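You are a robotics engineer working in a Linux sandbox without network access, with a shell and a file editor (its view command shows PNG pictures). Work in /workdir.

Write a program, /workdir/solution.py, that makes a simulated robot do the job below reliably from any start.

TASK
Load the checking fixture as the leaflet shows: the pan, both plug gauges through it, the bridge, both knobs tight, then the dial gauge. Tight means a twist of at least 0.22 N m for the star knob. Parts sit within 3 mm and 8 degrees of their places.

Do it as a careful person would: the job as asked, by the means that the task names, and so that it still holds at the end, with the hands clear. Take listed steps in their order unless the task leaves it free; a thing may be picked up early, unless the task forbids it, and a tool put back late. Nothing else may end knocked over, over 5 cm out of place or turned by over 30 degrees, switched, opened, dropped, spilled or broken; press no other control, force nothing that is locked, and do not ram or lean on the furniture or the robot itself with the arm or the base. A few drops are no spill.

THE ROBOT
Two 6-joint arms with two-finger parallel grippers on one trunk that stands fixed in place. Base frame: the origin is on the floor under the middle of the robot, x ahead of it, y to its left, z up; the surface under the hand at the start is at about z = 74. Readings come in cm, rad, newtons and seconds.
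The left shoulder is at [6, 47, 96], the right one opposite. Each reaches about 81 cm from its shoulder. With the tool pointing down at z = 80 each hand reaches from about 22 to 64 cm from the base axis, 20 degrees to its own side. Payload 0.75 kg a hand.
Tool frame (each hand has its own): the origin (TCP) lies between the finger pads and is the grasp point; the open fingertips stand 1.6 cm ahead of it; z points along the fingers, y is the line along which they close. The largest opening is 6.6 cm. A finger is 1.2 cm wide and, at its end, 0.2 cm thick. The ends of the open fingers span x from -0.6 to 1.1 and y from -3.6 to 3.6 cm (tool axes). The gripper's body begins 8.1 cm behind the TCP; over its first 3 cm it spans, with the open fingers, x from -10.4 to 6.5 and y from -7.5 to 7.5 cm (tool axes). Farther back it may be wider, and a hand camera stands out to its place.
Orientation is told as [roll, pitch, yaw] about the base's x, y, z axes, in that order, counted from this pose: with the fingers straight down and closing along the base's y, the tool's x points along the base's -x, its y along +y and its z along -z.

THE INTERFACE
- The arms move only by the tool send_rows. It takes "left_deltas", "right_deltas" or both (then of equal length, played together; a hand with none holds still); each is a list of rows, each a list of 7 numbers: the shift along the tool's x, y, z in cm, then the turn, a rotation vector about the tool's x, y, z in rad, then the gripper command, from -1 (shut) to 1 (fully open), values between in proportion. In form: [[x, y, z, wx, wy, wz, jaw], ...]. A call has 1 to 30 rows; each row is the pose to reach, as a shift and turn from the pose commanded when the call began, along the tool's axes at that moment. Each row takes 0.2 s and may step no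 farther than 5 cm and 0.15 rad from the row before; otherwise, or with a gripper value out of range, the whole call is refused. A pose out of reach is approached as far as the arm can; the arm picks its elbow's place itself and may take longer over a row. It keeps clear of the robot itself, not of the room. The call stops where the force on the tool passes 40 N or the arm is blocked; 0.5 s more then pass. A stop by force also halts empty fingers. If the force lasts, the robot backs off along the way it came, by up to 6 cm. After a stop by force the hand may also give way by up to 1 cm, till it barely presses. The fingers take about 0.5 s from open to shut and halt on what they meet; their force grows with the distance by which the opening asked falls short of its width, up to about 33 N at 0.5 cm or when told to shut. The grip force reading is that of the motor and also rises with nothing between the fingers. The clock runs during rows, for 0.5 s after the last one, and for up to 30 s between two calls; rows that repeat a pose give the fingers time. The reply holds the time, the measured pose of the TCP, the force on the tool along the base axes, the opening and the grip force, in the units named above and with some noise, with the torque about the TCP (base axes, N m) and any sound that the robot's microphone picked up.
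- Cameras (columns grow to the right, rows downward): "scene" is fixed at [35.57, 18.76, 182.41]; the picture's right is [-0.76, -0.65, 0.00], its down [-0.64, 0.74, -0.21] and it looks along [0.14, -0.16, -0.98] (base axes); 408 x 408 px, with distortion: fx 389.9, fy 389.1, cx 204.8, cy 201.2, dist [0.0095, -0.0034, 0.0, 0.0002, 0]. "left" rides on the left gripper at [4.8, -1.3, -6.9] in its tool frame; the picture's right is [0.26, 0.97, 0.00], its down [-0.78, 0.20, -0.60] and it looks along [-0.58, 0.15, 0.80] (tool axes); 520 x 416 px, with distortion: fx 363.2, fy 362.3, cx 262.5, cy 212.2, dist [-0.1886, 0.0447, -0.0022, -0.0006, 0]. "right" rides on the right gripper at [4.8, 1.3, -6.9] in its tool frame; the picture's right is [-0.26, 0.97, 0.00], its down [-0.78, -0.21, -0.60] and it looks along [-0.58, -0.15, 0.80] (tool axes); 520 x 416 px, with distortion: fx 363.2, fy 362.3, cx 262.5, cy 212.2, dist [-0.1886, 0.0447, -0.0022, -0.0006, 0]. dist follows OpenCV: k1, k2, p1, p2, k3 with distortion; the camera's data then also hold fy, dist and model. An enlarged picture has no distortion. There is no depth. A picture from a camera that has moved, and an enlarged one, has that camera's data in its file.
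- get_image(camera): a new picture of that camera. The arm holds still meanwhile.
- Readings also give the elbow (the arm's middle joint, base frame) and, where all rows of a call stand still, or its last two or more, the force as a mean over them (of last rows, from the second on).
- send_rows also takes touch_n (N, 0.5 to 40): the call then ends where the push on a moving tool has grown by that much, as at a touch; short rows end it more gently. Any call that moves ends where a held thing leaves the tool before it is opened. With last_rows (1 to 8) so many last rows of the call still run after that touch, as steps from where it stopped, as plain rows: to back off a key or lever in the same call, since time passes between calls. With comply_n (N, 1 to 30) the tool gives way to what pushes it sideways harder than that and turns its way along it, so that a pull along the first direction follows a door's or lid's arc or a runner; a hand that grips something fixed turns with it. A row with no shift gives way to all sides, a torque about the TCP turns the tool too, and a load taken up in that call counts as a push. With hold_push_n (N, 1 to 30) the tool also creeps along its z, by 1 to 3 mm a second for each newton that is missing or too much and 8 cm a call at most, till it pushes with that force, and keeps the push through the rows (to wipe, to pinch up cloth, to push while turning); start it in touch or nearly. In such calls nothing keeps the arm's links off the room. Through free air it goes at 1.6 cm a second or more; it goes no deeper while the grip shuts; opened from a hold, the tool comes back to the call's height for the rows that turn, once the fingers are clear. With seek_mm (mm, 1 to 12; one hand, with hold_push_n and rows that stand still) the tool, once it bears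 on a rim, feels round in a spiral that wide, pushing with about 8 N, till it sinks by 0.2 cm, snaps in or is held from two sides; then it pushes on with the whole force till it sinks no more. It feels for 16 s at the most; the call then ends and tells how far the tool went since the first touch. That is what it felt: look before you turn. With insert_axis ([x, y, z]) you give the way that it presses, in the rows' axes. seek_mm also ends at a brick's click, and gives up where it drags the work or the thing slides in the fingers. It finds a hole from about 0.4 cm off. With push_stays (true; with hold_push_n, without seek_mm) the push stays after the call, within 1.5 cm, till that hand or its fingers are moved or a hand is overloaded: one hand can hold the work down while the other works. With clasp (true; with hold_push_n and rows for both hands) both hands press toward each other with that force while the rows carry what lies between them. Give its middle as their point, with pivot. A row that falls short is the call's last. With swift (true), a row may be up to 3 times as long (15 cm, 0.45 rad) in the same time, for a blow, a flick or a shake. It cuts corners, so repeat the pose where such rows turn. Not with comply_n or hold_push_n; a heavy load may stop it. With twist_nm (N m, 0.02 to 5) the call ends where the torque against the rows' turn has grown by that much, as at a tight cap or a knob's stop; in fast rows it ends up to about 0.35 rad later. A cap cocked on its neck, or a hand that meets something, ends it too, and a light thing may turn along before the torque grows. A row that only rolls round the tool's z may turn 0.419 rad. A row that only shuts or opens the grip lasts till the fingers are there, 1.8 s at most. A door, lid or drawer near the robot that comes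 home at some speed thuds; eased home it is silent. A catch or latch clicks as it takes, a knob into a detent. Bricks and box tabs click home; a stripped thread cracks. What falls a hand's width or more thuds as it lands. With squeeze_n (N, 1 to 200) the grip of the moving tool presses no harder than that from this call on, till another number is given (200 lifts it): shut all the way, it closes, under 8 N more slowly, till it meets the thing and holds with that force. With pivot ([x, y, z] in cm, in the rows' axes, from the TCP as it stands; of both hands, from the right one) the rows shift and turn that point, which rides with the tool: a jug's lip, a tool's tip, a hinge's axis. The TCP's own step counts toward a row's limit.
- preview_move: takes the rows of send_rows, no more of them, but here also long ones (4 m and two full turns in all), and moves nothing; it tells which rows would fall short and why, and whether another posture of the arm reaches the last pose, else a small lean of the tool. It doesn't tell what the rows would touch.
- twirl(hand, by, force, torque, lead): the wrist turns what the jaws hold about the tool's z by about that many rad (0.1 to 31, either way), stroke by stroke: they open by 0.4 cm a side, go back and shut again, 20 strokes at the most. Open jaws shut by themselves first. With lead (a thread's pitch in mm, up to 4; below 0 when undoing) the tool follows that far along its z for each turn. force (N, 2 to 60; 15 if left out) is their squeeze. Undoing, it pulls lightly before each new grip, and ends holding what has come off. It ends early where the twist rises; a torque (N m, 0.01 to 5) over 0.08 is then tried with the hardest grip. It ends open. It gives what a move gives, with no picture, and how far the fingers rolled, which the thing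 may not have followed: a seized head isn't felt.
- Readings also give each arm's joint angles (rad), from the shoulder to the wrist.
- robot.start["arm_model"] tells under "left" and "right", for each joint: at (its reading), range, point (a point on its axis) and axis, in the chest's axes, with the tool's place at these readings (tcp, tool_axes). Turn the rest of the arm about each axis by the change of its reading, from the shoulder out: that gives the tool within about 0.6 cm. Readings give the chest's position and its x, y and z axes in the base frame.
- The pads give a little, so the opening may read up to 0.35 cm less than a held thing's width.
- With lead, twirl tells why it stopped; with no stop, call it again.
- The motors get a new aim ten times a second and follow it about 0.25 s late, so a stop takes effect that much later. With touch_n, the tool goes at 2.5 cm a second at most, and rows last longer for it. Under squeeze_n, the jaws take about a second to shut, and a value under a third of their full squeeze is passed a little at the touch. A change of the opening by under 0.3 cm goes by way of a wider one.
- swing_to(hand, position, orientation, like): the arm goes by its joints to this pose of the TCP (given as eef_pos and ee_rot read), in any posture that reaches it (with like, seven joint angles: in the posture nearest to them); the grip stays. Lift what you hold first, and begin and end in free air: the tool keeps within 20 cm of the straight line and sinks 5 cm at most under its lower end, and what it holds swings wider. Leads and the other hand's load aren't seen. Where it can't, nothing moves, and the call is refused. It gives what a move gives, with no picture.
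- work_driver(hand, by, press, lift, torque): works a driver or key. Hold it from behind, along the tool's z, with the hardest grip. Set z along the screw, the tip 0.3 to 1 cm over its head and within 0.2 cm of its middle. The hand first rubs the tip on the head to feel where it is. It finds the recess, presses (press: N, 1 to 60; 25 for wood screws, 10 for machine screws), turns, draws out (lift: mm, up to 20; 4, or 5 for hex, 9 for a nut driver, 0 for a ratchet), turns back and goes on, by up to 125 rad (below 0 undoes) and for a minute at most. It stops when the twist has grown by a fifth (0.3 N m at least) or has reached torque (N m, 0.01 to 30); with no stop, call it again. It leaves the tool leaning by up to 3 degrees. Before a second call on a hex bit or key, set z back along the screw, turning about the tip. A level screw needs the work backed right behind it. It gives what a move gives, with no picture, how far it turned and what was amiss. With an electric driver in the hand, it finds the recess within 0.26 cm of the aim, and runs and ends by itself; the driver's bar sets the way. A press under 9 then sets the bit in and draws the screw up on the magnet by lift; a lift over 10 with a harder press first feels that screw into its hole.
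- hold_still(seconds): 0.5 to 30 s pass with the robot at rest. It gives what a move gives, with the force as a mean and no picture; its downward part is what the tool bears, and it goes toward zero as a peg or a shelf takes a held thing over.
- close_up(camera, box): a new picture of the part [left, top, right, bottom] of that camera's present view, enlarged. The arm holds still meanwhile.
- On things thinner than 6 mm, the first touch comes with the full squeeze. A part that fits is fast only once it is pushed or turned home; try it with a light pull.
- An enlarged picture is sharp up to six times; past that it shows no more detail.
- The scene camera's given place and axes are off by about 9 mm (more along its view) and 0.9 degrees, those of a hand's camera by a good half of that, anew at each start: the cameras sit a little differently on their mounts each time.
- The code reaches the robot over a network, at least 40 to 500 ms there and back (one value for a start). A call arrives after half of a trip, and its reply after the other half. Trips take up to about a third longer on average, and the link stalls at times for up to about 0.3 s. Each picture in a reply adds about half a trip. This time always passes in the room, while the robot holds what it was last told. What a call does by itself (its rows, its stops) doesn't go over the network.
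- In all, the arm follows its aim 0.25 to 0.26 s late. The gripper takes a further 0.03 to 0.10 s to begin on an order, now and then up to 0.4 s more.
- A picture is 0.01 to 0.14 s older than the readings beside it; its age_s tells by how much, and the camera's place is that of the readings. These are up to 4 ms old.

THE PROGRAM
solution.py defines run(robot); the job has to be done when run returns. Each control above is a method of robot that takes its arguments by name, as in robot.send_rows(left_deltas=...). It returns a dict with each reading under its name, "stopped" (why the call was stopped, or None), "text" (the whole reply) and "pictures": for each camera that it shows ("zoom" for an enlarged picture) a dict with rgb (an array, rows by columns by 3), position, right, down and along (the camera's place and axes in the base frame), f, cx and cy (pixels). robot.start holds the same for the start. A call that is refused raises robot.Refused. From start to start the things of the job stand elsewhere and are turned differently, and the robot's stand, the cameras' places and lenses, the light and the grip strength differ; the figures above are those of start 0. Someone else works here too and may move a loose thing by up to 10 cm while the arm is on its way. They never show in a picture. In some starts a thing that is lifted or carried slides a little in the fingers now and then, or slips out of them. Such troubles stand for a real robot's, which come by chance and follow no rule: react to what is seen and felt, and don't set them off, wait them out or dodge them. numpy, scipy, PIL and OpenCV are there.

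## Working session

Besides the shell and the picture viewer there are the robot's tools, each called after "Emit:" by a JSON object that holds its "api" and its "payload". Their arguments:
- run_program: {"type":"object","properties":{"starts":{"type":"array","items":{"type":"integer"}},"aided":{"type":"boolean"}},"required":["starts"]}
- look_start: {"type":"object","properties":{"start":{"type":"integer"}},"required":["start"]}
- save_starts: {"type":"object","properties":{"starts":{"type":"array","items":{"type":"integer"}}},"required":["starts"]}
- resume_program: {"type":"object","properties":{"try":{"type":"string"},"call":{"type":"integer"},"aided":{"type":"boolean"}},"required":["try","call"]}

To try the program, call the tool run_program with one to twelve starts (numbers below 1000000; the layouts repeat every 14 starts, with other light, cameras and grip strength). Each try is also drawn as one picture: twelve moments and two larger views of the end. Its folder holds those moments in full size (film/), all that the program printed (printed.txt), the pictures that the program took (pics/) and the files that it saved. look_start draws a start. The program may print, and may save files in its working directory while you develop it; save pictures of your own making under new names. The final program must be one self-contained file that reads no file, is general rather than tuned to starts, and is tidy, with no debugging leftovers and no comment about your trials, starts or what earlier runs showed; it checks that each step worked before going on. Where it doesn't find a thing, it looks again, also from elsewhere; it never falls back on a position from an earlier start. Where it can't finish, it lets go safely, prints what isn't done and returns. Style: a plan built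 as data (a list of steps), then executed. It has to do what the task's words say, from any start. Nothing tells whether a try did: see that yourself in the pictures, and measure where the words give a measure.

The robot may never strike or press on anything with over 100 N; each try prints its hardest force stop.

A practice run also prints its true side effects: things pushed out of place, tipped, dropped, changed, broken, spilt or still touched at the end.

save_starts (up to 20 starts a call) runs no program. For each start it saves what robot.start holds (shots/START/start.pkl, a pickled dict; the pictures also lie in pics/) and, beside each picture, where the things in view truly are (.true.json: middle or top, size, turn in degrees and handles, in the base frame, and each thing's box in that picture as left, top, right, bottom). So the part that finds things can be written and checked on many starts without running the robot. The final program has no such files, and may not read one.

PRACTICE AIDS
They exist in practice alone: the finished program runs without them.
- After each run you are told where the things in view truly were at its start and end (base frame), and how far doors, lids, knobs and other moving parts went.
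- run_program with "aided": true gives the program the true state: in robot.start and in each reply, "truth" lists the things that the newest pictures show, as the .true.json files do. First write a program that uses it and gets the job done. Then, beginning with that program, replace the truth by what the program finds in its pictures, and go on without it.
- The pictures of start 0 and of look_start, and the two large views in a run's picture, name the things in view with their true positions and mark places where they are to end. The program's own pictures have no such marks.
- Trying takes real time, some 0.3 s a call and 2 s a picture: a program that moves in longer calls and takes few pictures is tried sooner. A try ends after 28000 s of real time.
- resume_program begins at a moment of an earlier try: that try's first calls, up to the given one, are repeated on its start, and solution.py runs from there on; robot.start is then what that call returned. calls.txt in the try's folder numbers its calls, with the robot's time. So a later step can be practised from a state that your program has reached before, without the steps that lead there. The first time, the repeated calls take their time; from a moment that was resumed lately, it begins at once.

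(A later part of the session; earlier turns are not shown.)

```bash
cd /workdir && cat src/e_find.py src/f_arm.py
```

```text
# ---------------------------------------------------------------- finding things
SEEN, SURE = 0.3, 0.52      # agreement that counts as a sighting, and as one past doubt


class Thing(Body):
    def __init__(self, kind, local=None):
        super().__init__(kind.shape, local)
        self.kind = kind


def sink(body, eye, supports):
    """Moves a body along the line of sight to where it lies on the table or on one of the supports."""
    way = unit(body.middle - eye)
    body.local = shifted(body.local, way * (TABLE - body.lowest) / way[2])
    for _ in range(40):
        if room_between([body], supports, 0.0) > -0.1:
            break
        body.local = shifted(body.local, way * 0.2 / way[2])


def refine(thing, views, scene, levels=(1, 2.2, 7), level_ground=False):
    """Fits a thing to views from coarse to fine. One view alone leaves its distance as it is."""
    for level in levels:
        middle = thing.middle
        if level_ground:
            handle, slack = Body(None, pose(p=middle)), (3, 3, 1e-3, 1e-4, 1e-4, 0.2)
        else:
            handle = Body(None, pose(frame(middle - views[0].eye, EX + 0.3 * EY), middle))
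            slack = (1, 1, 1 if len(views) > 1 else 0.05, 0.3, 0.3, 0.3)
        thing.attach(handle)
        free = {handle: slack} | {v.camera: (0.04, 0.04, 0.04, 0.002, 0.002, 0.002) for v in views if len(views) > 1}
        fit([(v.at_grain(thing.kind.grain * level, middle), thing) for v in views], scene, free, (5, 3))
        thing.attach(None)


def search(kind, views, scene, uv, anchor):
    """The likeliest pose of a thing whose anchor point shows near a pixel of the first view, and its score."""
    view, thing = views[0], Thing(kind)
    coarse = view.at_grain(kind.grain, view.on_level(uv, TABLE))
    supports = [b for b in scene if isinstance(b, Thing) and b.kind.flat and not kind.flat]
    tried = []
    for attitude in kind.tries:
        thing.local = attitude
        arm = apply(attitude, anchor)
        spot = view.on_level(uv, TABLE + arm[2] - thing.lowest)
        thing.local = shifted(attitude, spot - arm)
        shift, score = slide(coarse, [thing], [], int(np.ceil(kind.leeway * coarse.scale(spot))), 120)
        tried.append((score, shifted(attitude, coarse.on_level(coarse.project(spot) + shift, spot[2]) - arm)))
    fitted = []
    for _, thing.local in sorted(tried, key=lambda t: -t[0])[:12]:
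        sink(thing, view.eye, supports)
        refine(thing, views, scene, level_ground=kind.flat and len(views) == 1)
        if len(views) == 1:
            sink(thing, view.eye, supports)
        fitted.append((agreement(views, thing, scene), thing.local))
        if len(fitted) >= 4 and not 0.15 < max(score for score, _ in fitted) < SURE:
            break
    return max(fitted, key=lambda t: t[0])


def cue_map(view, cue):
    """How much each pixel looks like a cue: a paint, print on paper, or anything odd on a plain ground."""
    if cue in PAINT:
        return view.like[MAT[cue]]
    edges = np.hypot(cv2.Sobel(view.light, -1, 1, 0), cv2.Sobel(view.light, -1, 0, 1)) / 4
    edges = np.clip(edges - 2 * np.median(edges), 0, 0.3) / 0.3
    width = int(5 * view.scale(view.on_level(view.size / 2, TABLE))) | 1
    ground = cv2.morphologyEx(cv2.GaussianBlur(view.light, (0, 0), 2), cv2.MORPH_CLOSE, np.ones((width, width)))
    if cue == "print":
        return edges * step_up(ground, np.median(view.light) + 0.2, 0.1) * (np.abs(view.chroma).max(2) < 0.25)
    return (edges + np.clip(ground - view.light - 0.15, 0, 0.6) / 0.6) / 2


def unexplained(view, scene, cue):
    """Where a view may show a loose thing: over the table, and not where known bodies account for the cue."""
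    small, scene = view.at_grain(3.0, view.on_level(view.size / 2, TABLE)), scene + view.arms
    uv = small.pixels()
    rays = small.rays(uv)
    _, material, which = (x.reshape(uv.shape[:2]) for x in cast(scene, small.eye, rays.reshape(-1, 3)))
    ground = np.array([getattr(b, "kind", None) in (FIXTURE, RACK, PAN, BRIDGE) for b in scene] + [True])
    blocked = ~ground[which] | ndimage.maximum_filter(which >= len(scene) - len(view.arms), 9)
    if cue in PAINT:
        blocked |= material == MAT[cue]
    else:
        key = material + 20 * which
        blocked |= (DARKNESS[material] > 0) | (ndimage.maximum_filter(key, 2) != ndimage.minimum_filter(key, 2))
    blocked = ndimage.maximum_filter(blocked, 3)
    x, y, _ = np.moveaxis(small.on_level(uv, TABLE), -1, 0)
    middle = next((b.pose[1, 3] for b in scene if getattr(b, "kind", None) is FIXTURE), 0.0)
    blocked |= (rays[..., 2] > -0.2) | (x < 23) | (x > (140 if cue == "print" else 85)) | (np.abs(y - middle) > BENCH_HALF - 4)
    return cv2.resize(np.float32(~blocked), tuple(int(n) for n in view.size))


def clues(view, scene, cue, size, most):
    """The pixels where a cue is strongest, best first."""
    radius = size * view.scale(view.on_level(view.size / 2, TABLE))
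    by = max(1, int(radius / 3))
    strength = np.float32(cue_map(view, cue) * unexplained(view, scene, cue))
    strength = cv2.GaussianBlur(cv2.blur(strength, (by, by))[by // 2::by, by // 2::by], (0, 0), radius / by,
                                borderType=cv2.BORDER_CONSTANT)
    v, u = np.nonzero((strength == ndimage.maximum_filter(strength, 7)) & (strength > 0.03))
    order = np.argsort(-strength[v, u])[:most]
    return np.column_stack([u, v])[order] * by + by // 2


# ---------------------------------------------------------------- one arm
OPEN = 6.6


class Trouble(Exception):
    """Something didn't go as planned; the step has to be taken up afresh."""


def hand_bodies(tool, width):
    return [Body(FINGERS[s], pose(p=(0, s * width / 2, 0)), tool) for s in SIDES] + [Body(PALM, parent=tool)]


def weigh(told, noise):
    """Square root of an information matrix, once independent noise is added."""
    cover = np.linalg.inv(told + 1e-3 * np.eye(len(told))) + np.diag(np.square(noise))
    return np.linalg.inv(np.linalg.cholesky((cover + cover.T) / 2))


class Arm:
    """Knows where an arm truly is, and moves it in spite of its soft, sticky joints."""
    SAG = np.radians([0, 0.176, 0.085, 0, 0, 0])             # for each N m of weight
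    DRAG = np.radians([0.15, 0.55, 0.55, 0.2, 0.3, 0.12])    # how far a moving joint trails its aim
    LOAD_DRAG = np.radians([0, 0.08, 0, 0, 0, 0])            # and how much farther for each N m
    LOW = np.array([-1.9, -1.3, 0.3, -2.4, 0.3, -2.85])
    HIGH = np.array([1.9, 1.205, 2.7, 2.4, 2.1, 2.85])
    DOUBT = np.array([3, 3, 0.1, 1e-3, 1e-3, 0.03, 0.007, 0.009, 0.009, 0.044, 0.044, 0.044, 0.7, 0.7, 0.7, 0.008, 0.008, 0.008])

    def __init__(self, robot, name):
        start = robot.start
        self.robot, self.name = robot, name
        self.chain = Chain(start["arm_model"][name], start["chest position"])
        self.given_mount = inv(read_pose(start, name)) @ camera_pose(start["pictures"][name])
        self.errors, self.sightings = np.zeros(18), []
        self.base, self.offsets, self.mount = self.unpack(self.errors)
        self.bias = np.zeros((2, 6))
        self.opening, self.held, self.grip = OPEN, None, Body(None, pose(p=PAD))
        self.read(start)
        self.aim, self.aim_known = self.reading - self.lag(self.q, np.zeros(6)), False

    # where it is
    def unpack(self, errors):
        """The base's pose, the joints' offsets and the camera's mount that these errors stand for."""
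        return (pose(rot(errors[3:6]), errors[:3]), errors[6:12], self.given_mount @ pose(rot(errors[15:]), errors[12:15]))

    def read(self, reply):
        q = np.array(reply[self.name + "_joint angles"])[Chain.JOINTS]
        tool, points, axes = self.chain.links(q)
        told = read_pose(reply, self.name)
        jac = np.vstack([np.cross(axes, tool[:3, 3] - points).T / 0.012, axes.T / 0.001, np.eye(6) / 0.0006])
        miss = np.concatenate([(told[:3, 3] - tool[:3, 3]) / 0.012, rotvec(told[:3, :3] @ tool[:3, :3].T) / 0.001, np.zeros(6)])
        self.reading = q + np.linalg.solve(jac.T @ jac, jac.T @ miss)
        self.width = reply[self.name + "_gripper_width"]
        self.torque = np.array(reply[self.name + "_wrist_torque"])
        self.place()

    def place(self):
        self.q = self.reading + self.offsets
        self.tool = self.grip.parent = Body(None, self.tool_at(self.q))
        self.camera = Body(None, self.mount, self.tool)

    def calibrate(self):
        """Fits the arm's errors to where its camera was seen to be: in the room, or (no reading) on the hand."""
        def misfit(errors):
            base, offsets, mount = self.unpack(errors)
            return np.concatenate([errors / self.DOUBT] + [
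                weight @ twist(inv(seen) @ (mount if q is None else base @ self.chain.forward(q + offsets) @ mount))
                for q, seen, weight in self.sightings])
        for turn in range(5):
            miss = misfit(self.errors)
            jac = np.column_stack([(misfit(self.errors + 1e-6 * e) - miss) / 1e-6 for e in np.eye(18)])
            odd = np.square(miss[18:].reshape(-1, 6)).sum(1) * (turn > 1)
            trust = np.concatenate([np.ones(18), np.repeat(1 / (1 + odd / 30), 6)])
            self.errors = self.errors - np.linalg.solve(jac.T @ (jac * trust[:, None]), jac.T @ (miss * trust))
        self.base, self.offsets, self.mount = self.unpack(self.errors)
        self.place()

    @property
    def shoulder(self):
        return apply(self.base, self.chain.shoulder)

    def tool_at(self, q):
        return self.base @ self.chain.forward(q)

    def joints(self, t):
        return self.chain.inverse(inv(self.base) @ t)

    def strain(self, t):
        """How awkward tool poses are for the arm; inf where they are out of its reach."""
        t = inv(self.base) @ t
        q, far = self.chain.inverse(t) - self.offsets, np.linalg.norm(self.chain.stretch(t), axis=-1)
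        cost = (0.5 * np.clip((far - 57) / 3, 0, 1) ** 2 + 0.3 * np.clip((32 - far) / 10, 0, 1) ** 2
                + 0.4 * np.clip((0.8 - q[..., 4]) / 0.5, 0, 1) ** 2 + 0.05 * q[..., 3] ** 2 + 0.015 * q[..., 5] ** 2)
        return np.where((far < 59.8) & (q > self.LOW).all(-1) & (q < self.HIGH).all(-1), cost, np.inf)

    def limbs(self, q):
        _, points, axes = self.chain.links(q)
        return [Body(FOREARM, self.base @ pose(frame(b - a, axes[1]), b)) for a, b in (points[1:3], points[2:4])]

    def bodies(self, q=None):
        """The arm's solids as it stands, or as it would stand with other joint angles."""
        tool = self.tool if q is None else Body(None, self.tool_at(q))
        return hand_bodies(tool, self.width) + self.limbs(self.q if q is None else q) + [Body(LENS, parent=tool)]

    def solve(self, goal, point, q=None, lever=1.0):
        """Joint angles that take a point of the tool to its place at the goal pose, waist and elbow held still."""
        q, free, goal = np.array(self.q if q is None else q), [1, 3, 4, 5], inv(self.base) @ goal
        weight = np.array([1, 1, 1, 1, 1, lever])
        for _ in range(4):
            tool, points, axes = self.chain.links(q)
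            at = apply(tool, point)
            jac = (np.hstack([np.cross(axes, at - points), axes]) * weight)[free].T
            miss = np.concatenate([apply(goal, point) - at, rotvec(goal[:3, :3] @ tool[:3, :3].T)]) * weight
            q[free] += np.linalg.solve(jac.T @ jac + 1e-4 * np.eye(4), jac.T @ miss)
        return q

    def raised(self, q, by):
        """Joint angles with the tool about so much higher, by the shoulder alone."""
        reach = np.hypot(*(self.chain.forward(q)[:2, 3] - self.chain.shoulder[:2]))
        return q - np.eye(6)[1] * by / reach

    # how it moves
    def lag(self, q, way):
        """Where the joints come to rest beside their aims after moving this way (0: not moving)."""
        tool, points, axes = self.chain.links(q)
        weight = np.zeros(6)
        for kg, at, count in ((0.8, points[1:3].mean(0), 2), (0.9, points[2:4].mean(0), 3), (0.9, apply(tool, -12.5 * EZ), 6)):
            weight[:count] += (np.cross(at - points, -0.0981 * kg * EZ) * axes).sum(1)[:count]
        learnt = (self.bias[0] * (1 - way) + self.bias[1] * (1 + way)) / 2
        return self.SAG * weight - way * (self.DRAG + self.LOAD_DRAG * np.abs(weight)) + learnt

    def play(self, aims, **options):
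        """Sends joint aims as rows. Tells whether they ran to their end."""
        rows, last = [], self.aim
        for aim in aims:
            shift, turn = gap(self.chain.forward(last), self.chain.forward(aim))
            rows += list(np.linspace(last, aim, 2 + int(max(shift / 4.6, turn / 0.138)))[1:])
            last = aim
        for i in range(0, len(rows), 30):
            origin = inv(self.chain.forward(self.aim))
            deltas = [[*map(float, twist(origin @ self.chain.forward(aim))), float(2 * self.opening / OPEN - 1)]
                      for aim in rows[i:i + 30]]
            reply = self.robot.send_rows(**{self.name + "_deltas": deltas}, **options)
            self.read(reply)
            if reply["stopped"]:
                self.aim, self.aim_known = self.reading, False
                return False
            self.aim = rows[i + len(deltas) - 1]
        return True

    def follow(self, path, learn=True):
        """Leads the joints along a path, a row for each point; in free air it learns from where they end."""
        way, last, aims = np.zeros(6), self.q, []
        for q in path:
            way, last = np.where(np.abs(q - last) > 1e-5, np.sign(q - last), way), q
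            aims.append(q - self.offsets - self.lag(q, way))
        ended = self.play(aims + aims[-1:])
        if ended and learn:
            miss = np.clip(self.q - last, -0.012, 0.012) * 0.8
            self.bias = np.clip(self.bias + miss * [way < 0, way > 0], -0.025, 0.025)
        return ended

    def glide(self, path, pace=1.0):
        """Moves through free air along a path of joint angles, easing in and out."""
        path = np.vstack([self.q, path])
        poses = [self.chain.forward(q) for q in path]
        steps = np.array([gap(a, b) for a, b in zip(poses, poses[1:])]) / [4.0, 0.125]
        steps = np.maximum(steps.max(1), np.abs(np.diff(path, axis=0)).max(1) / 0.16) / pace
        along = np.concatenate([[0], np.cumsum(steps + 1e-9)])
        count = int(np.ceil(along[-1] + min(3, 2 * np.sqrt(along[-1]))))
        speed = np.minimum(1, np.minimum(np.arange(count) + 0.7, count - np.arange(count) - 0.6) / 3)
        marks = np.cumsum(speed) / speed.sum() * along[-1]
        if not self.follow(np.column_stack([np.interp(marks, along, joint) for joint in path.T])):
            raise Trouble(f"the {self.name} arm was stopped on its way")

    def rest(self):
        """Lets the joints stand where they are, with no pull left in them."""
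        self.play([self.reading - self.lag(self.q, np.zeros(6))])

    def set_jaws(self, opening, **options):
        self.opening = float(np.clip(opening, 0, OPEN))
        self.play([self.aim] * 2, **options)

    def renew_aim(self):
        """After a stop the commanded pose is known only roughly: in free air, set it anew."""
        aim = self.reading - self.lag(self.q, np.zeros(6))
        t = self.chain.forward(aim)
        turn = Rotation.from_matrix(t[:3, :3] @ np.diag([-1.0, 1, -1])).as_euler("xyz")
        try:
            reply = self.robot.swing_to(hand=self.name, position=t[:3, 3].tolist(), orientation=turn.tolist(),
                                        like=np.insert(aim, 2, 0).tolist())
        except self.robot.Refused:
            return
        self.read(reply)
        self.aim, self.aim_known = aim, not reply["stopped"]

    def trim(self, goal, point, within, lever=1.0):
        """Sets the wrist so that lowering the shoulder alone takes a point of the tool to its place at the goal."""
        for _ in range(6):
            q = self.solve(goal, point, lever=lever)
            change, plain = q - self.q, self.q
            plain = self.tool_at(np.where(np.arange(6) == 1, q, plain))
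            miss = np.linalg.norm(apply(plain, point) - apply(goal, point))
            if max(miss, abs(rotvec(self.tool_at(q)[:3, :3] @ plain[:3, :3].T)[2]) * lever) < within:
                break
            worth = np.abs(change) * [0, 0, 0, 22 * np.sin(q[4]), 22, lever + 1] > within / 2
            self.follow([self.q + change * worth])
```

```bash
cd /workdir && cat src/g_cell.py src/h_plan.py
```

```text
# ---------------------------------------------------------------- the cell: looking, finding, travelling
LOOSE = (BRIDGE, PAN, ROUND_PLUG, SQUARE_PLUG, KNOB, KNOB, DIAL)


def tint_of(picture):
    chroma = View(picture["rgb"], 1.0, (0, 0), None).chroma.reshape(-1, 2)
    return np.median(chroma[np.abs(chroma).max(1) < max(0.25, np.quantile(np.abs(chroma).max(1), 0.2))], 0)


class Cell:
    """What is known of the bench, with the means to learn more and to move the arms over it."""

    def __init__(self, robot):
        self.robot = robot
        self.lenses = {name: {k: v for k, v in p.items() if k != "rgb"} | {"size": np.array(p["rgb"].shape[1::-1]), "tint": tint_of(p)}
                       for name, p in robot.start["pictures"].items()}
        self.overhead = Body(None, camera_pose(self.lenses["scene"]))
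        self.arms = [Arm(robot, name) for name in HANDS]
        self.things, self.fixture = [], None

    def other(self, arm):
        return self.arms[arm is self.arms[0]]

    def besides(self, *things):
        return [t for t in self.things if t not in things]

    def obstacles(self, *exempt):
        return self.besides(*exempt) + [Body(BENCH), Body(STAND, self.arms[0].base)]

    # pictures
    def look(self, arm, point=None, span=None):
        """A view from an arm's camera (None: from overhead), enlarged to span cm about a point if one is given."""
        name, camera = (arm.name, arm.camera) if arm else ("scene", Body(parent=self.overhead))
        lens = self.lenses[name]
        corner, size = np.zeros(2), lens["size"]
        if point is not None:
            p = apply(inv(camera.pose), point)
            depth = max(p[2], 1.0)
            spread = min(p[:2] @ p[:2] / depth ** 2, 1.5)
            uv = p[:2] / depth * (1 + lens["dist"][0] * spread + lens["dist"][1] * spread ** 2) * lens["f"] + [lens["cx"], lens["cy"]]
            size = np.round(size * np.clip(span * lens["f"] / depth / size[1], 1 / 6, 1))
            corner = np.clip(np.round(uv - size / 2), 0, lens["size"] - size)
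        picture = self.robot.close_up(camera=name, box=[int(n) for n in (*corner, *(corner + size))])["pictures"]["zoom"]
        arms = [b for a in self.arms for b in (a.bodies()[:2] if a is arm else a.bodies())]
        return View(picture["rgb"], picture["f"], (picture["cx"] - 0.5, picture["cy"] - 0.5), camera, lens["tint"], arms)

    def viewpoints(self, arm, target, distances, slopes):
        """Postures that show the arm's camera a target above the fingers: joint angles, eyes and costs, roll last."""
        far, slope, turn, roll = np.meshgrid(distances, np.radians(slopes), np.arange(18) * np.pi / 9, np.arange(12) * np.pi / 6, indexing="ij")
        angles = np.stack([turn, np.pi / 2 + slope, roll], -1).reshape(-1, 3)
        cameras = np.tile(np.eye(4), (len(angles), 1, 1))
        cameras[:, :3, :3] = Rotation.from_euler("ZYZ", angles).as_matrix()
        cameras[:, :3, 3] = target - cameras[:, :3, 2] * far.reshape(-1, 1)
        tools = cameras @ pose(rot(-0.25 * EX)) @ inv(arm.mount)
        return arm.joints(tools).reshape(-1, 12, 6), cameras[::12, :3, 3], arm.strain(tools).reshape(-1, 12)

    def go_and_see(self, arm, body, distances, slopes, unlike=(), toward=None, room=2.5):
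        """Takes an arm's camera to where it sees a body well, from another side than the eyes in unlike do."""
        target = body.middle
        postures, eyes, cost = self.viewpoints(arm, target, distances, slopes)
        cost += 0.12 * np.abs(postures - arm.q).max(-1) + 0.12 * np.abs(postures - (arm.q if toward is None else toward)).max(-1)
        postures, cost = postures[np.arange(len(cost)), cost.argmin(1)], cost.min(1)
        for eye in unlike:
            cost += 2.0 * (unit(eyes - target) @ unit(eye - target)) ** 4
        points = apply(body.pose, body.shape.points[::1 + len(body.shape.points) // 60])
        screens = self.besides(body) + self.other(arm).bodies()
        best, least = None, np.inf
        for i in np.argsort(cost):
            if cost[i] >= least:
                break
            if self.room(arm, postures[i], self.obstacles()) < 2.5 or self.room(arm, postures[i], self.reach_of(self.other(arm)), room) < room:
                continue
            hidden = cast(screens, eyes[i], unit(points - eyes[i]))[0] < np.linalg.norm(points - eyes[i], axis=1) - 0.3
            if cost[i] + 2.5 * hidden.mean() < least:
                best, least = postures[i], cost[i] + 2.5 * hidden.mean()
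        if best is not None and np.abs(best - arm.q).max() > 0.06:
            self.travel(arm, best)
            arm.rest()
        return best is not None

    # travelling
    def reach_of(self, arm):
        return arm.bodies() + ([arm.held] if arm.held else [])

    def room(self, arm, q, obstacles, most=3.0):
        """How near an arm in a posture, and what it holds, come to obstacles."""
        movers = arm.bodies(q)
        if arm.held:
            movers.append(Body(arm.held.shape, arm.tool_at(q) @ inv(arm.tool.pose) @ arm.held.pose))
        return room_between(movers, [b for b in obstacles if b is not arm.held], most)

    def way(self, arm, goal, obstacles):
        """A path of joint angles to a goal that clears the obstacles and rises no higher than need be."""
        count = int(np.abs((goal - arm.q) * [60, 60, 40, 20, 20, 12]).sum() / 4) + 2
        line = np.linspace(arm.q, goal, count)
        heights = np.array([arm.tool_at(q)[2, 3] for q in line]) - TABLE
        order = np.argsort(np.arange(count) * 0.618 % 1)
        for margin in (2.2, 1.2, 0.3):
            for floor in (0, 6, 9, 12, 15, 19, 24, 30, 38):
                path = [arm.raised(q, max(0.0, floor - h)) for q, h in zip(line, heights)]
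                if all(self.room(arm, path[i], obstacles, margin) >= margin for i in order):
                    return [*path, goal]
        raise Trouble(f"the {arm.name} arm finds no free way")

    def travel(self, arm, goal, give_way=False):
        """Takes an arm to a posture; the other arm makes way unless this one is to."""
        other = self.other(arm)
        if not arm.aim_known:
            if self.room(arm, arm.q, self.obstacles(), 6.0) < 6.0:
                arm.glide([arm.raised(arm.q, 6.0)])
            arm.renew_aim()
        path = self.way(arm, goal, self.obstacles() + (self.reach_of(other) if give_way else []))
        if not give_way and any(self.room(arm, q, self.reach_of(other), 3.5) < 3.5 for q in path):
            self.park(other)
        arm.glide(path, 0.7 if arm.held else 1.0)

    def park(self, arm):
        """Takes an arm out to its own side, off the bench's working area."""
        side = np.sign(arm.shoulder[1])
        q = arm.chain.inverse(pose(rot(EZ * side * 1.1) @ np.diag([-1.0, 1, -1]), (16.5, 67 * side, TABLE + 28)))
        if np.abs(q - arm.q).max() > 0.1:
            self.travel(arm, q, give_way=True)

    # finding
    def find(self, kind, overview, arm=None):
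        """Follows up the clues to a kind of thing in an overview; takes note of the best sighting, if there is one."""
        best, place = SEEN, None
        for cue, anchor, size in kind.cues:
            span = 2 * (kind.shape.radius + np.linalg.norm(kind.shape.centre - anchor) + kind.leeway)
            for uv in clues(overview, self.things, cue, size, 8 if cue == "odd" and size < 3 else 3):
                if best < SURE:
                    spot = overview.on_level(uv, TABLE + anchor[2])
                    view = self.look(arm, spot, span)
                    score, t = search(kind, [view], self.things, view.project(spot), anchor)
                    if score > best and room_between([Thing(kind, t)], [b for b in self.things if not b.kind.flat], 0.0) > -0.5:
                        best, place = score, t
        if place is not None:
            self.things.append(Thing(kind, place))
        return place is not None

    def missing(self):
        kinds = list(LOOSE)
        for thing in self.things:
            if thing.kind in kinds:
                kinds.remove(thing.kind)
        return kinds

    def overviews(self):
        """Views of the bench, each a greater effort than the one before, with the arm that took it (None: overhead)."""
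        yield self.look(None), None
        for arm in self.arms:
            self.park(arm)
        yield self.look(None), None
        middle = self.fixture.pose[1, 3]
        spots = [np.array([x, middle + y, TABLE]) for y in (0, -24, 24, -48, 48) for x in (38, 60)]
        for spot in spots:
            yield self.look(None, spot, 36.0), None
        for spot in spots:
            arm = min(self.arms, key=lambda a: np.linalg.norm(a.shoulder - spot))
            if self.go_and_see(arm, Body(KNOB.shape, pose(p=spot)), (28, 34), (45, 60, 75)):
                yield self.look(arm), arm

    def survey(self, needed=LOOSE):
        """Looks for the parts that aren't accounted for, until the needed kinds are."""
        for overview, arm in self.overviews():
            for kind in self.missing():
                self.find(kind, overview, arm)
            if not any(kind in needed for kind in self.missing()):
                return
        raise Trouble("can't find the " + " and the ".join(kind.name for kind in self.missing()))

    def find_fixture(self):
        """Finds the fixture and what stands by it. All places are counted from the fixture as it is found here."""
        for arm in sorted(self.arms, key=lambda a: -abs(a.tool.pose[1, 3])):
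            self.park(arm)
        self.things = []
        if not self.find(FIXTURE, self.look(None)):
            raise Trouble("can't find the fixture")
        self.fixture = self.things[0]
        view = self.look(None, self.fixture.middle, 38.0)
        fit([(view, self.fixture)], self.things, {self.overhead: (1, 1, 2, 0.016, 0.016, 0.016)}, (8, 5, 3, 3))
        overview = self.look(None)
        for kind in (LEAFLET, RACK) + LOOSE:
            self.find(kind, overview)

    # calibrating
    def sight(self, arm, rough):
        """Learns an arm's errors from a look at the fixture and at its own fingers. Tells whether the look was good."""
        view, fixture = self.look(arm), self.fixture
        handle = Body(None, arm.camera.pose)
        arm.tool.attach(handle)
        start, tried, coarse = handle.local, [], view.shrunk(6)
        for roll in (-0.07, 0.0, 0.07) if rough else ():
            handle.local = start @ pose(rot(EZ * roll))
            (u, v), score = slide(coarse, [fixture], self.things, 20)
            tried.append((score, handle.local @ pose(rot(np.array([v, -u, 0]) / coarse.f * 0.9))))
        handle.local = max(tried, key=lambda t: t[0], default=(0, start))[1]
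        for by, reaches in ((6, (5, 3)), (3, (6, 4)), (1, (6, 4, 3)))[0 if rough else 1:]:
            told = fit([(view.shrunk(by), fixture)], self.things, {handle: (3, 3, 3, 0.1, 0.1, 0.1)}, reaches)
        good = agreement([view], fixture, self.things) > SEEN
        if good:
            arm.sightings.append((arm.reading, handle.local, weigh(told, [0.02] * 3 + [0.001] * 3)))
        if good and not rough:
            fingers = [b for b in view.arms if b.parent is arm.tool]
            for by in (3, 1):
                told = fit([(view.shrunk(by), f) for f in fingers], self.things, {arm.camera: (0.5, 0.5, 0.5, 0.01, 0.01, 0.01)}, (6, 4))
            if min(agreement([view], f, self.things) for f in fingers) > SEEN:
                arm.sightings.append((None, arm.camera.local, weigh(told, [0.03] * 3 + [0.003] * 3)))
        arm.calibrate()
        return good

    def calibrate(self, arm):
        """Shows an arm's camera the fixture from postures as unlike as may be."""
        postures, _, cost = self.viewpoints(arm, self.fixture.middle, (24, 30), (40, 55, 72))
        postures, taken, good = postures[cost < 0.6], [], 0
        scale = np.array([2, 1, 1, 1, 1.5, 0.6])
        while good < 7:
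            if len(taken) >= 14 or not len(postures):
                raise Trouble(f"the {arm.name} hand's camera doesn't make out the fixture")
            if taken:
                merit = np.min([np.linalg.norm((postures - q) * scale, axis=1) for q in taken], 0)
                merit -= 0.15 * np.abs(postures - arm.q).max(1)
            else:
                merit = -np.abs(postures[:, [3, 5]]).sum(1)
            q = postures[merit.argmax()]
            postures = np.delete(postures, merit.argmax(), 0)
            if self.room(arm, q, self.obstacles(), 7.0) >= (7.0 if good < 2 else 4.0):
                self.travel(arm, q)
                arm.rest()
                taken.append(q)
                good += self.sight(arm, rough=good < 3)


# ---------------------------------------------------------------- choosing grips and set-downs
def grip_at(at, closing, lean, depth=0.0):
    """The tool's pose in a part's frame: pads at a point, closing along a level line, leaned about that line."""
    r = rot(unit(closing) * np.radians(lean)) @ frame(-EZ, unit(closing))
    return pose(r, at - r @ (PAD - depth * EZ))


def plug_grips(closing, width, cost):
    return [(grip_at(z * EZ, closing, lean), width, cost + extra + 0.3 * (lean / 60) ** 2)
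            for lean in range(-140, 141, 10) for z, extra in ((3.0, 0.0), (3.7, 0.25))]


def pan_grips():
    holds = [((4.9 * i, y, 1.5), EX, abs(y) * 0.15) for i in SIDES for y in (-2, 0, 2)] + [((0, 7.4 * i, 1.5), EY, 0.7) for i in SIDES]
    return [(grip_at(at, closing * j, lean), 0.2, cost + 0.3 * (lean / 40) ** 2)
            for at, closing, cost in holds for j in SIDES for lean in range(-48, 49, 8)]


def bridge_grips():
    def height(lean):
        return 0.28 + 0.58 * np.cos(np.radians(lean)) + 0.5 * abs(np.sin(np.radians(lean)))
    return [(grip_at((0, y, height(lean)), EX, lean), 2.6, 0.25 * y * y + 0.3 * (lean / 50) ** 2)
            for y in (-2, -1, 0, 1, 2) for lean in range(-54, 55, 6)]


class Handling:
    """How a kind of part may be handled.

    alike are the turns that leave it the same; grips are (tool pose, width, cost); rests are (attitude, cost) for
    setting it down between grips. entry is how far above its seat it meets its guides, and lever how much a turn
    about the vertical moves what they guide."""

    def __init__(self, alike, grips, rests, entry, lever):
        self.alike, self.rests, self.entry, self.lever = alike, rests, entry, lever
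        self.grips, self.widths, self.costs = (np.array(column) for column in zip(*grips))


def rests(tilt, turns, cost):
    return [(turn @ tilted(tilt), cost) for turn in turns]


HANDLING = {
    PAN: Handling(spins(1), pan_grips(), rests(0, spins(12), 0.0), 1.6, 7.0),
    BRIDGE: Handling(spins(2), bridge_grips(), rests(0, spins(8, np.pi), 0.0), 2.6, 10.6),
    ROUND_PLUG: Handling(spins(36), plug_grips(EY, 1.78, 0.0), rests(0, spins(1), 0.3) + rests(90, spins(12), 0.5), 1.2, 0.3),
    SQUARE_PLUG: Handling(spins(4), plug_grips(EY, 1.65, 0.0) + plug_grips(EX + EY, 2.3, 0.6),
                          rests(0, spins(4, np.pi / 2), 0.3) + rests(90, spins(12), 0.2), 1.2, 2.0),
    KNOB: Handling(spins(36), [(grip_at(1.45 * EZ, EY, lean), 3.3, 0.5 * min(lean / 50, 1, key=abs) ** 2) for lean in range(-160, 161, 10)],
                   rests(0, spins(1), 0.0) + rests(85, spins(12), 0.5), 1.4, 0.3),
    DIAL: Handling(spins(36), [(grip_at(5.15 * EZ, EY, lean), 4.2, 0.3 * min(lean / 60, 1, key=abs) ** 2) for lean in range(-140, 141, 10)],
                   rests(68, spins(12), 0.3) + rests(85, spins(12), 0.5), 3.78, 0.3),
}
HAND_CORNERS = np.vstack([corners for _, corners in PALM_PIECES + LENS_PIECES])


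class Route:
    """Finds the easiest way to get a part to its seat: in one grip, or by way of set-downs on the bench.

    A place is the seat (first), a set-down, or where the part lies (last). A choice is a place, an arm, one of the
    part's like turns and a grip; its clearance is checked only once the easiest way makes use of it."""
    HOP = 1.2

    def __init__(self, cell, part, seat):
        self.cell, self.part, self.handling = cell, part, HANDLING[part.kind]
        self.obstacles = cell.obstacles(part)
        self.grips, self.widths, self.grip_costs = self.handling.grips, self.handling.widths, self.handling.costs
        self.holder = next((a for a, arm in enumerate(cell.arms) if arm.held is part), None)
        if self.holder is not None:
            arm = cell.arms[self.holder]
            self.grips = np.concatenate([self.grips, [inv(part.pose) @ arm.tool.pose]])
            self.widths, self.grip_costs = np.append(self.widths, arm.width + 0.2), np.append(self.grip_costs, 0.0)
        stations = self.stations()
        self.places = [seat] + [t for t, _ in stations] + [part.pose]
        self.place_costs = np.array([0.0] + [cost + self.HOP for _, cost in stations] + [np.inf])
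        self.costs = np.array([[self.estimate(t, arm) for arm in cell.arms] for t in self.places])
        self.least = self.costs.min(2)
        self.openings = {}

    def stations(self):
        """Poses for setting the part down on free patches of the bench, with their costs."""
        shape, middle = self.part.shape, self.cell.fixture.pose[1, 3]
        spots = np.stack(np.meshgrid(np.arange(27.0, 62, 2), middle + np.arange(-50.0, 51, 2), [TABLE + 0.5]), -1).reshape(-1, 3)
        free = np.min([b.shape.distance(apply(inv(b.pose), spots)) for b in self.obstacles if b.shape is not BENCH], 0)
        crowded = np.clip(10 + shape.half.min() - free, 0, None) / 8
        far = np.array([np.linalg.norm((spots - arm.shoulder)[:, :2], axis=1) for arm in self.cell.arms])
        chosen = []
        for off in (far.max(0) - 54, far.max(0) - 54, np.abs(far[0] - 50), np.abs(far[1] - 50)):
            for spot in chosen:
                off = off + 100 * (np.linalg.norm(spots - spot, axis=1) < 5)
            chosen.append(spots[np.argmin(crowded + np.clip(off, 0, None) / 10)])
        found = []
        for spot in chosen:
            for attitude, cost in self.handling.rests:
                body = Body(shape, attitude)
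                body.local = shifted(attitude, [*(spot - body.middle)[:2], TABLE - body.lowest])
                if room_between([body], [b for b in self.obstacles if b.shape is not BENCH], 2.0) >= 2.0:
                    found.append((body.local, cost))
        return found

    def estimate(self, place, arm):
        """Costs of all turns and grips at a place, from the arm's reach and the table alone."""
        tools = place @ self.handling.alike[:, None] @ self.grips
        slant = np.abs(tools[..., 2, 1])
        lowest = (tools[..., 2, :3] @ HAND_CORNERS.T).min(-1) + tools[..., 2, 3]
        fair = (slant < 0.35) & (tools[..., 2, 2] < -0.15) & (lowest > TABLE + 0.7)
        cost = np.full(slant.shape, np.inf)
        above = pose(p=EZ * (self.handling.entry if place is self.places[0] else 0.5))
        cost[fair] = (arm.strain(tools[fair]) + arm.strain(above @ tools[fair])) / 2
        return cost + self.grip_costs + 6 * slant ** 2 + 0.15 * np.clip(TABLE + 2.5 - lowest, 0, None)

    def tool(self, choice):
        place, _, turn, grip = choice
        return self.places[place] @ self.handling.alike[turn] @ self.grips[grip]

    def check(self, choice):
        """Adds a choice's want of clearance to its cost, and notes how far the jaws may open there."""
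        place, a, _, grip = choice
        arm, tool = self.cell.arms[a], Body(None, self.tool(choice))
        others = [b for b in self.obstacles if b.shape is not BENCH]
        itself = [Body(self.part.shape, shifted(self.places[place], -EZ * h)) for h in (0.0, 1.0, 2.0)]
        bulk = room_between([Body(PALM, parent=tool), Body(LENS, parent=tool)] + arm.limbs(arm.joints(tool.local)), others + itself[:1], 2.0)
        best, opening = -np.inf, OPEN
        for spare in (0.9, 0.6, 0.35) if bulk > 0.5 else ():
            fingers = hand_bodies(tool, self.widths[grip] + 2 * spare)[:2]
            room = min(room_between(fingers, others, 0.8), room_between(fingers, itself, 0.8), 8 * (min(f.lowest for f in fingers) - TABLE - 0.08))
            if room > best:
                best, opening = room, self.widths[grip] + 2 * spare
            if room > spare - 0.3 or room < -0.6:
                break
        self.openings[choice] = opening
        self.costs[choice] += 0.3 * (2.0 - bulk) + 3.0 * (0.8 - best) ** 2 if best > 0.1 else np.inf
        self.least[place, a, grip] = self.costs[place, a, :, grip].min()

    def easiest(self):
        """The cost and the choices (pick, put, pick, put ...) of the way that is easiest as far as is known."""
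        def choice(place, a, grip):
            return int(place), int(a), int(self.costs[place, a, :, grip].argmin()), int(grip)
        count = len(self.handling.grips)
        onward = np.where(np.arange(len(self.places)) == 0, 0.0, np.inf)
        for _ in range(3):
            held = (self.least + onward[:, None, None]).min(0)
            onward[1:] = ((self.least + held)[..., :count].min((1, 2)) + self.place_costs)[1:]
        held = (self.least + onward[:, None, None]).min(0)
        place, choices = len(self.places) - 1, []
        total = (self.least[place] + held)[:, :count].min() if self.holder is None else held[self.holder, count]
        while place and np.isfinite(total):
            if choices or self.holder is None:
                a, grip = np.unravel_index((self.least[place] + held)[:, :count].argmin(), (2, count))
                choices.append(choice(place, a, grip))
            else:
                a, grip = self.holder, count
            place = (self.least[:, a, grip] + onward).argmin()
            choices.append(choice(place, a, grip))
        return total, choices

    def first(self):
        """The first choice of the easiest way with room enough all along; None if there is no way."""
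        while True:
            self.total, choices = self.easiest()
            unchecked = [c for c in choices if c not in self.openings]
            if not unchecked:
                return choices[0] if choices else None
            self.check(unchecked[0])
```

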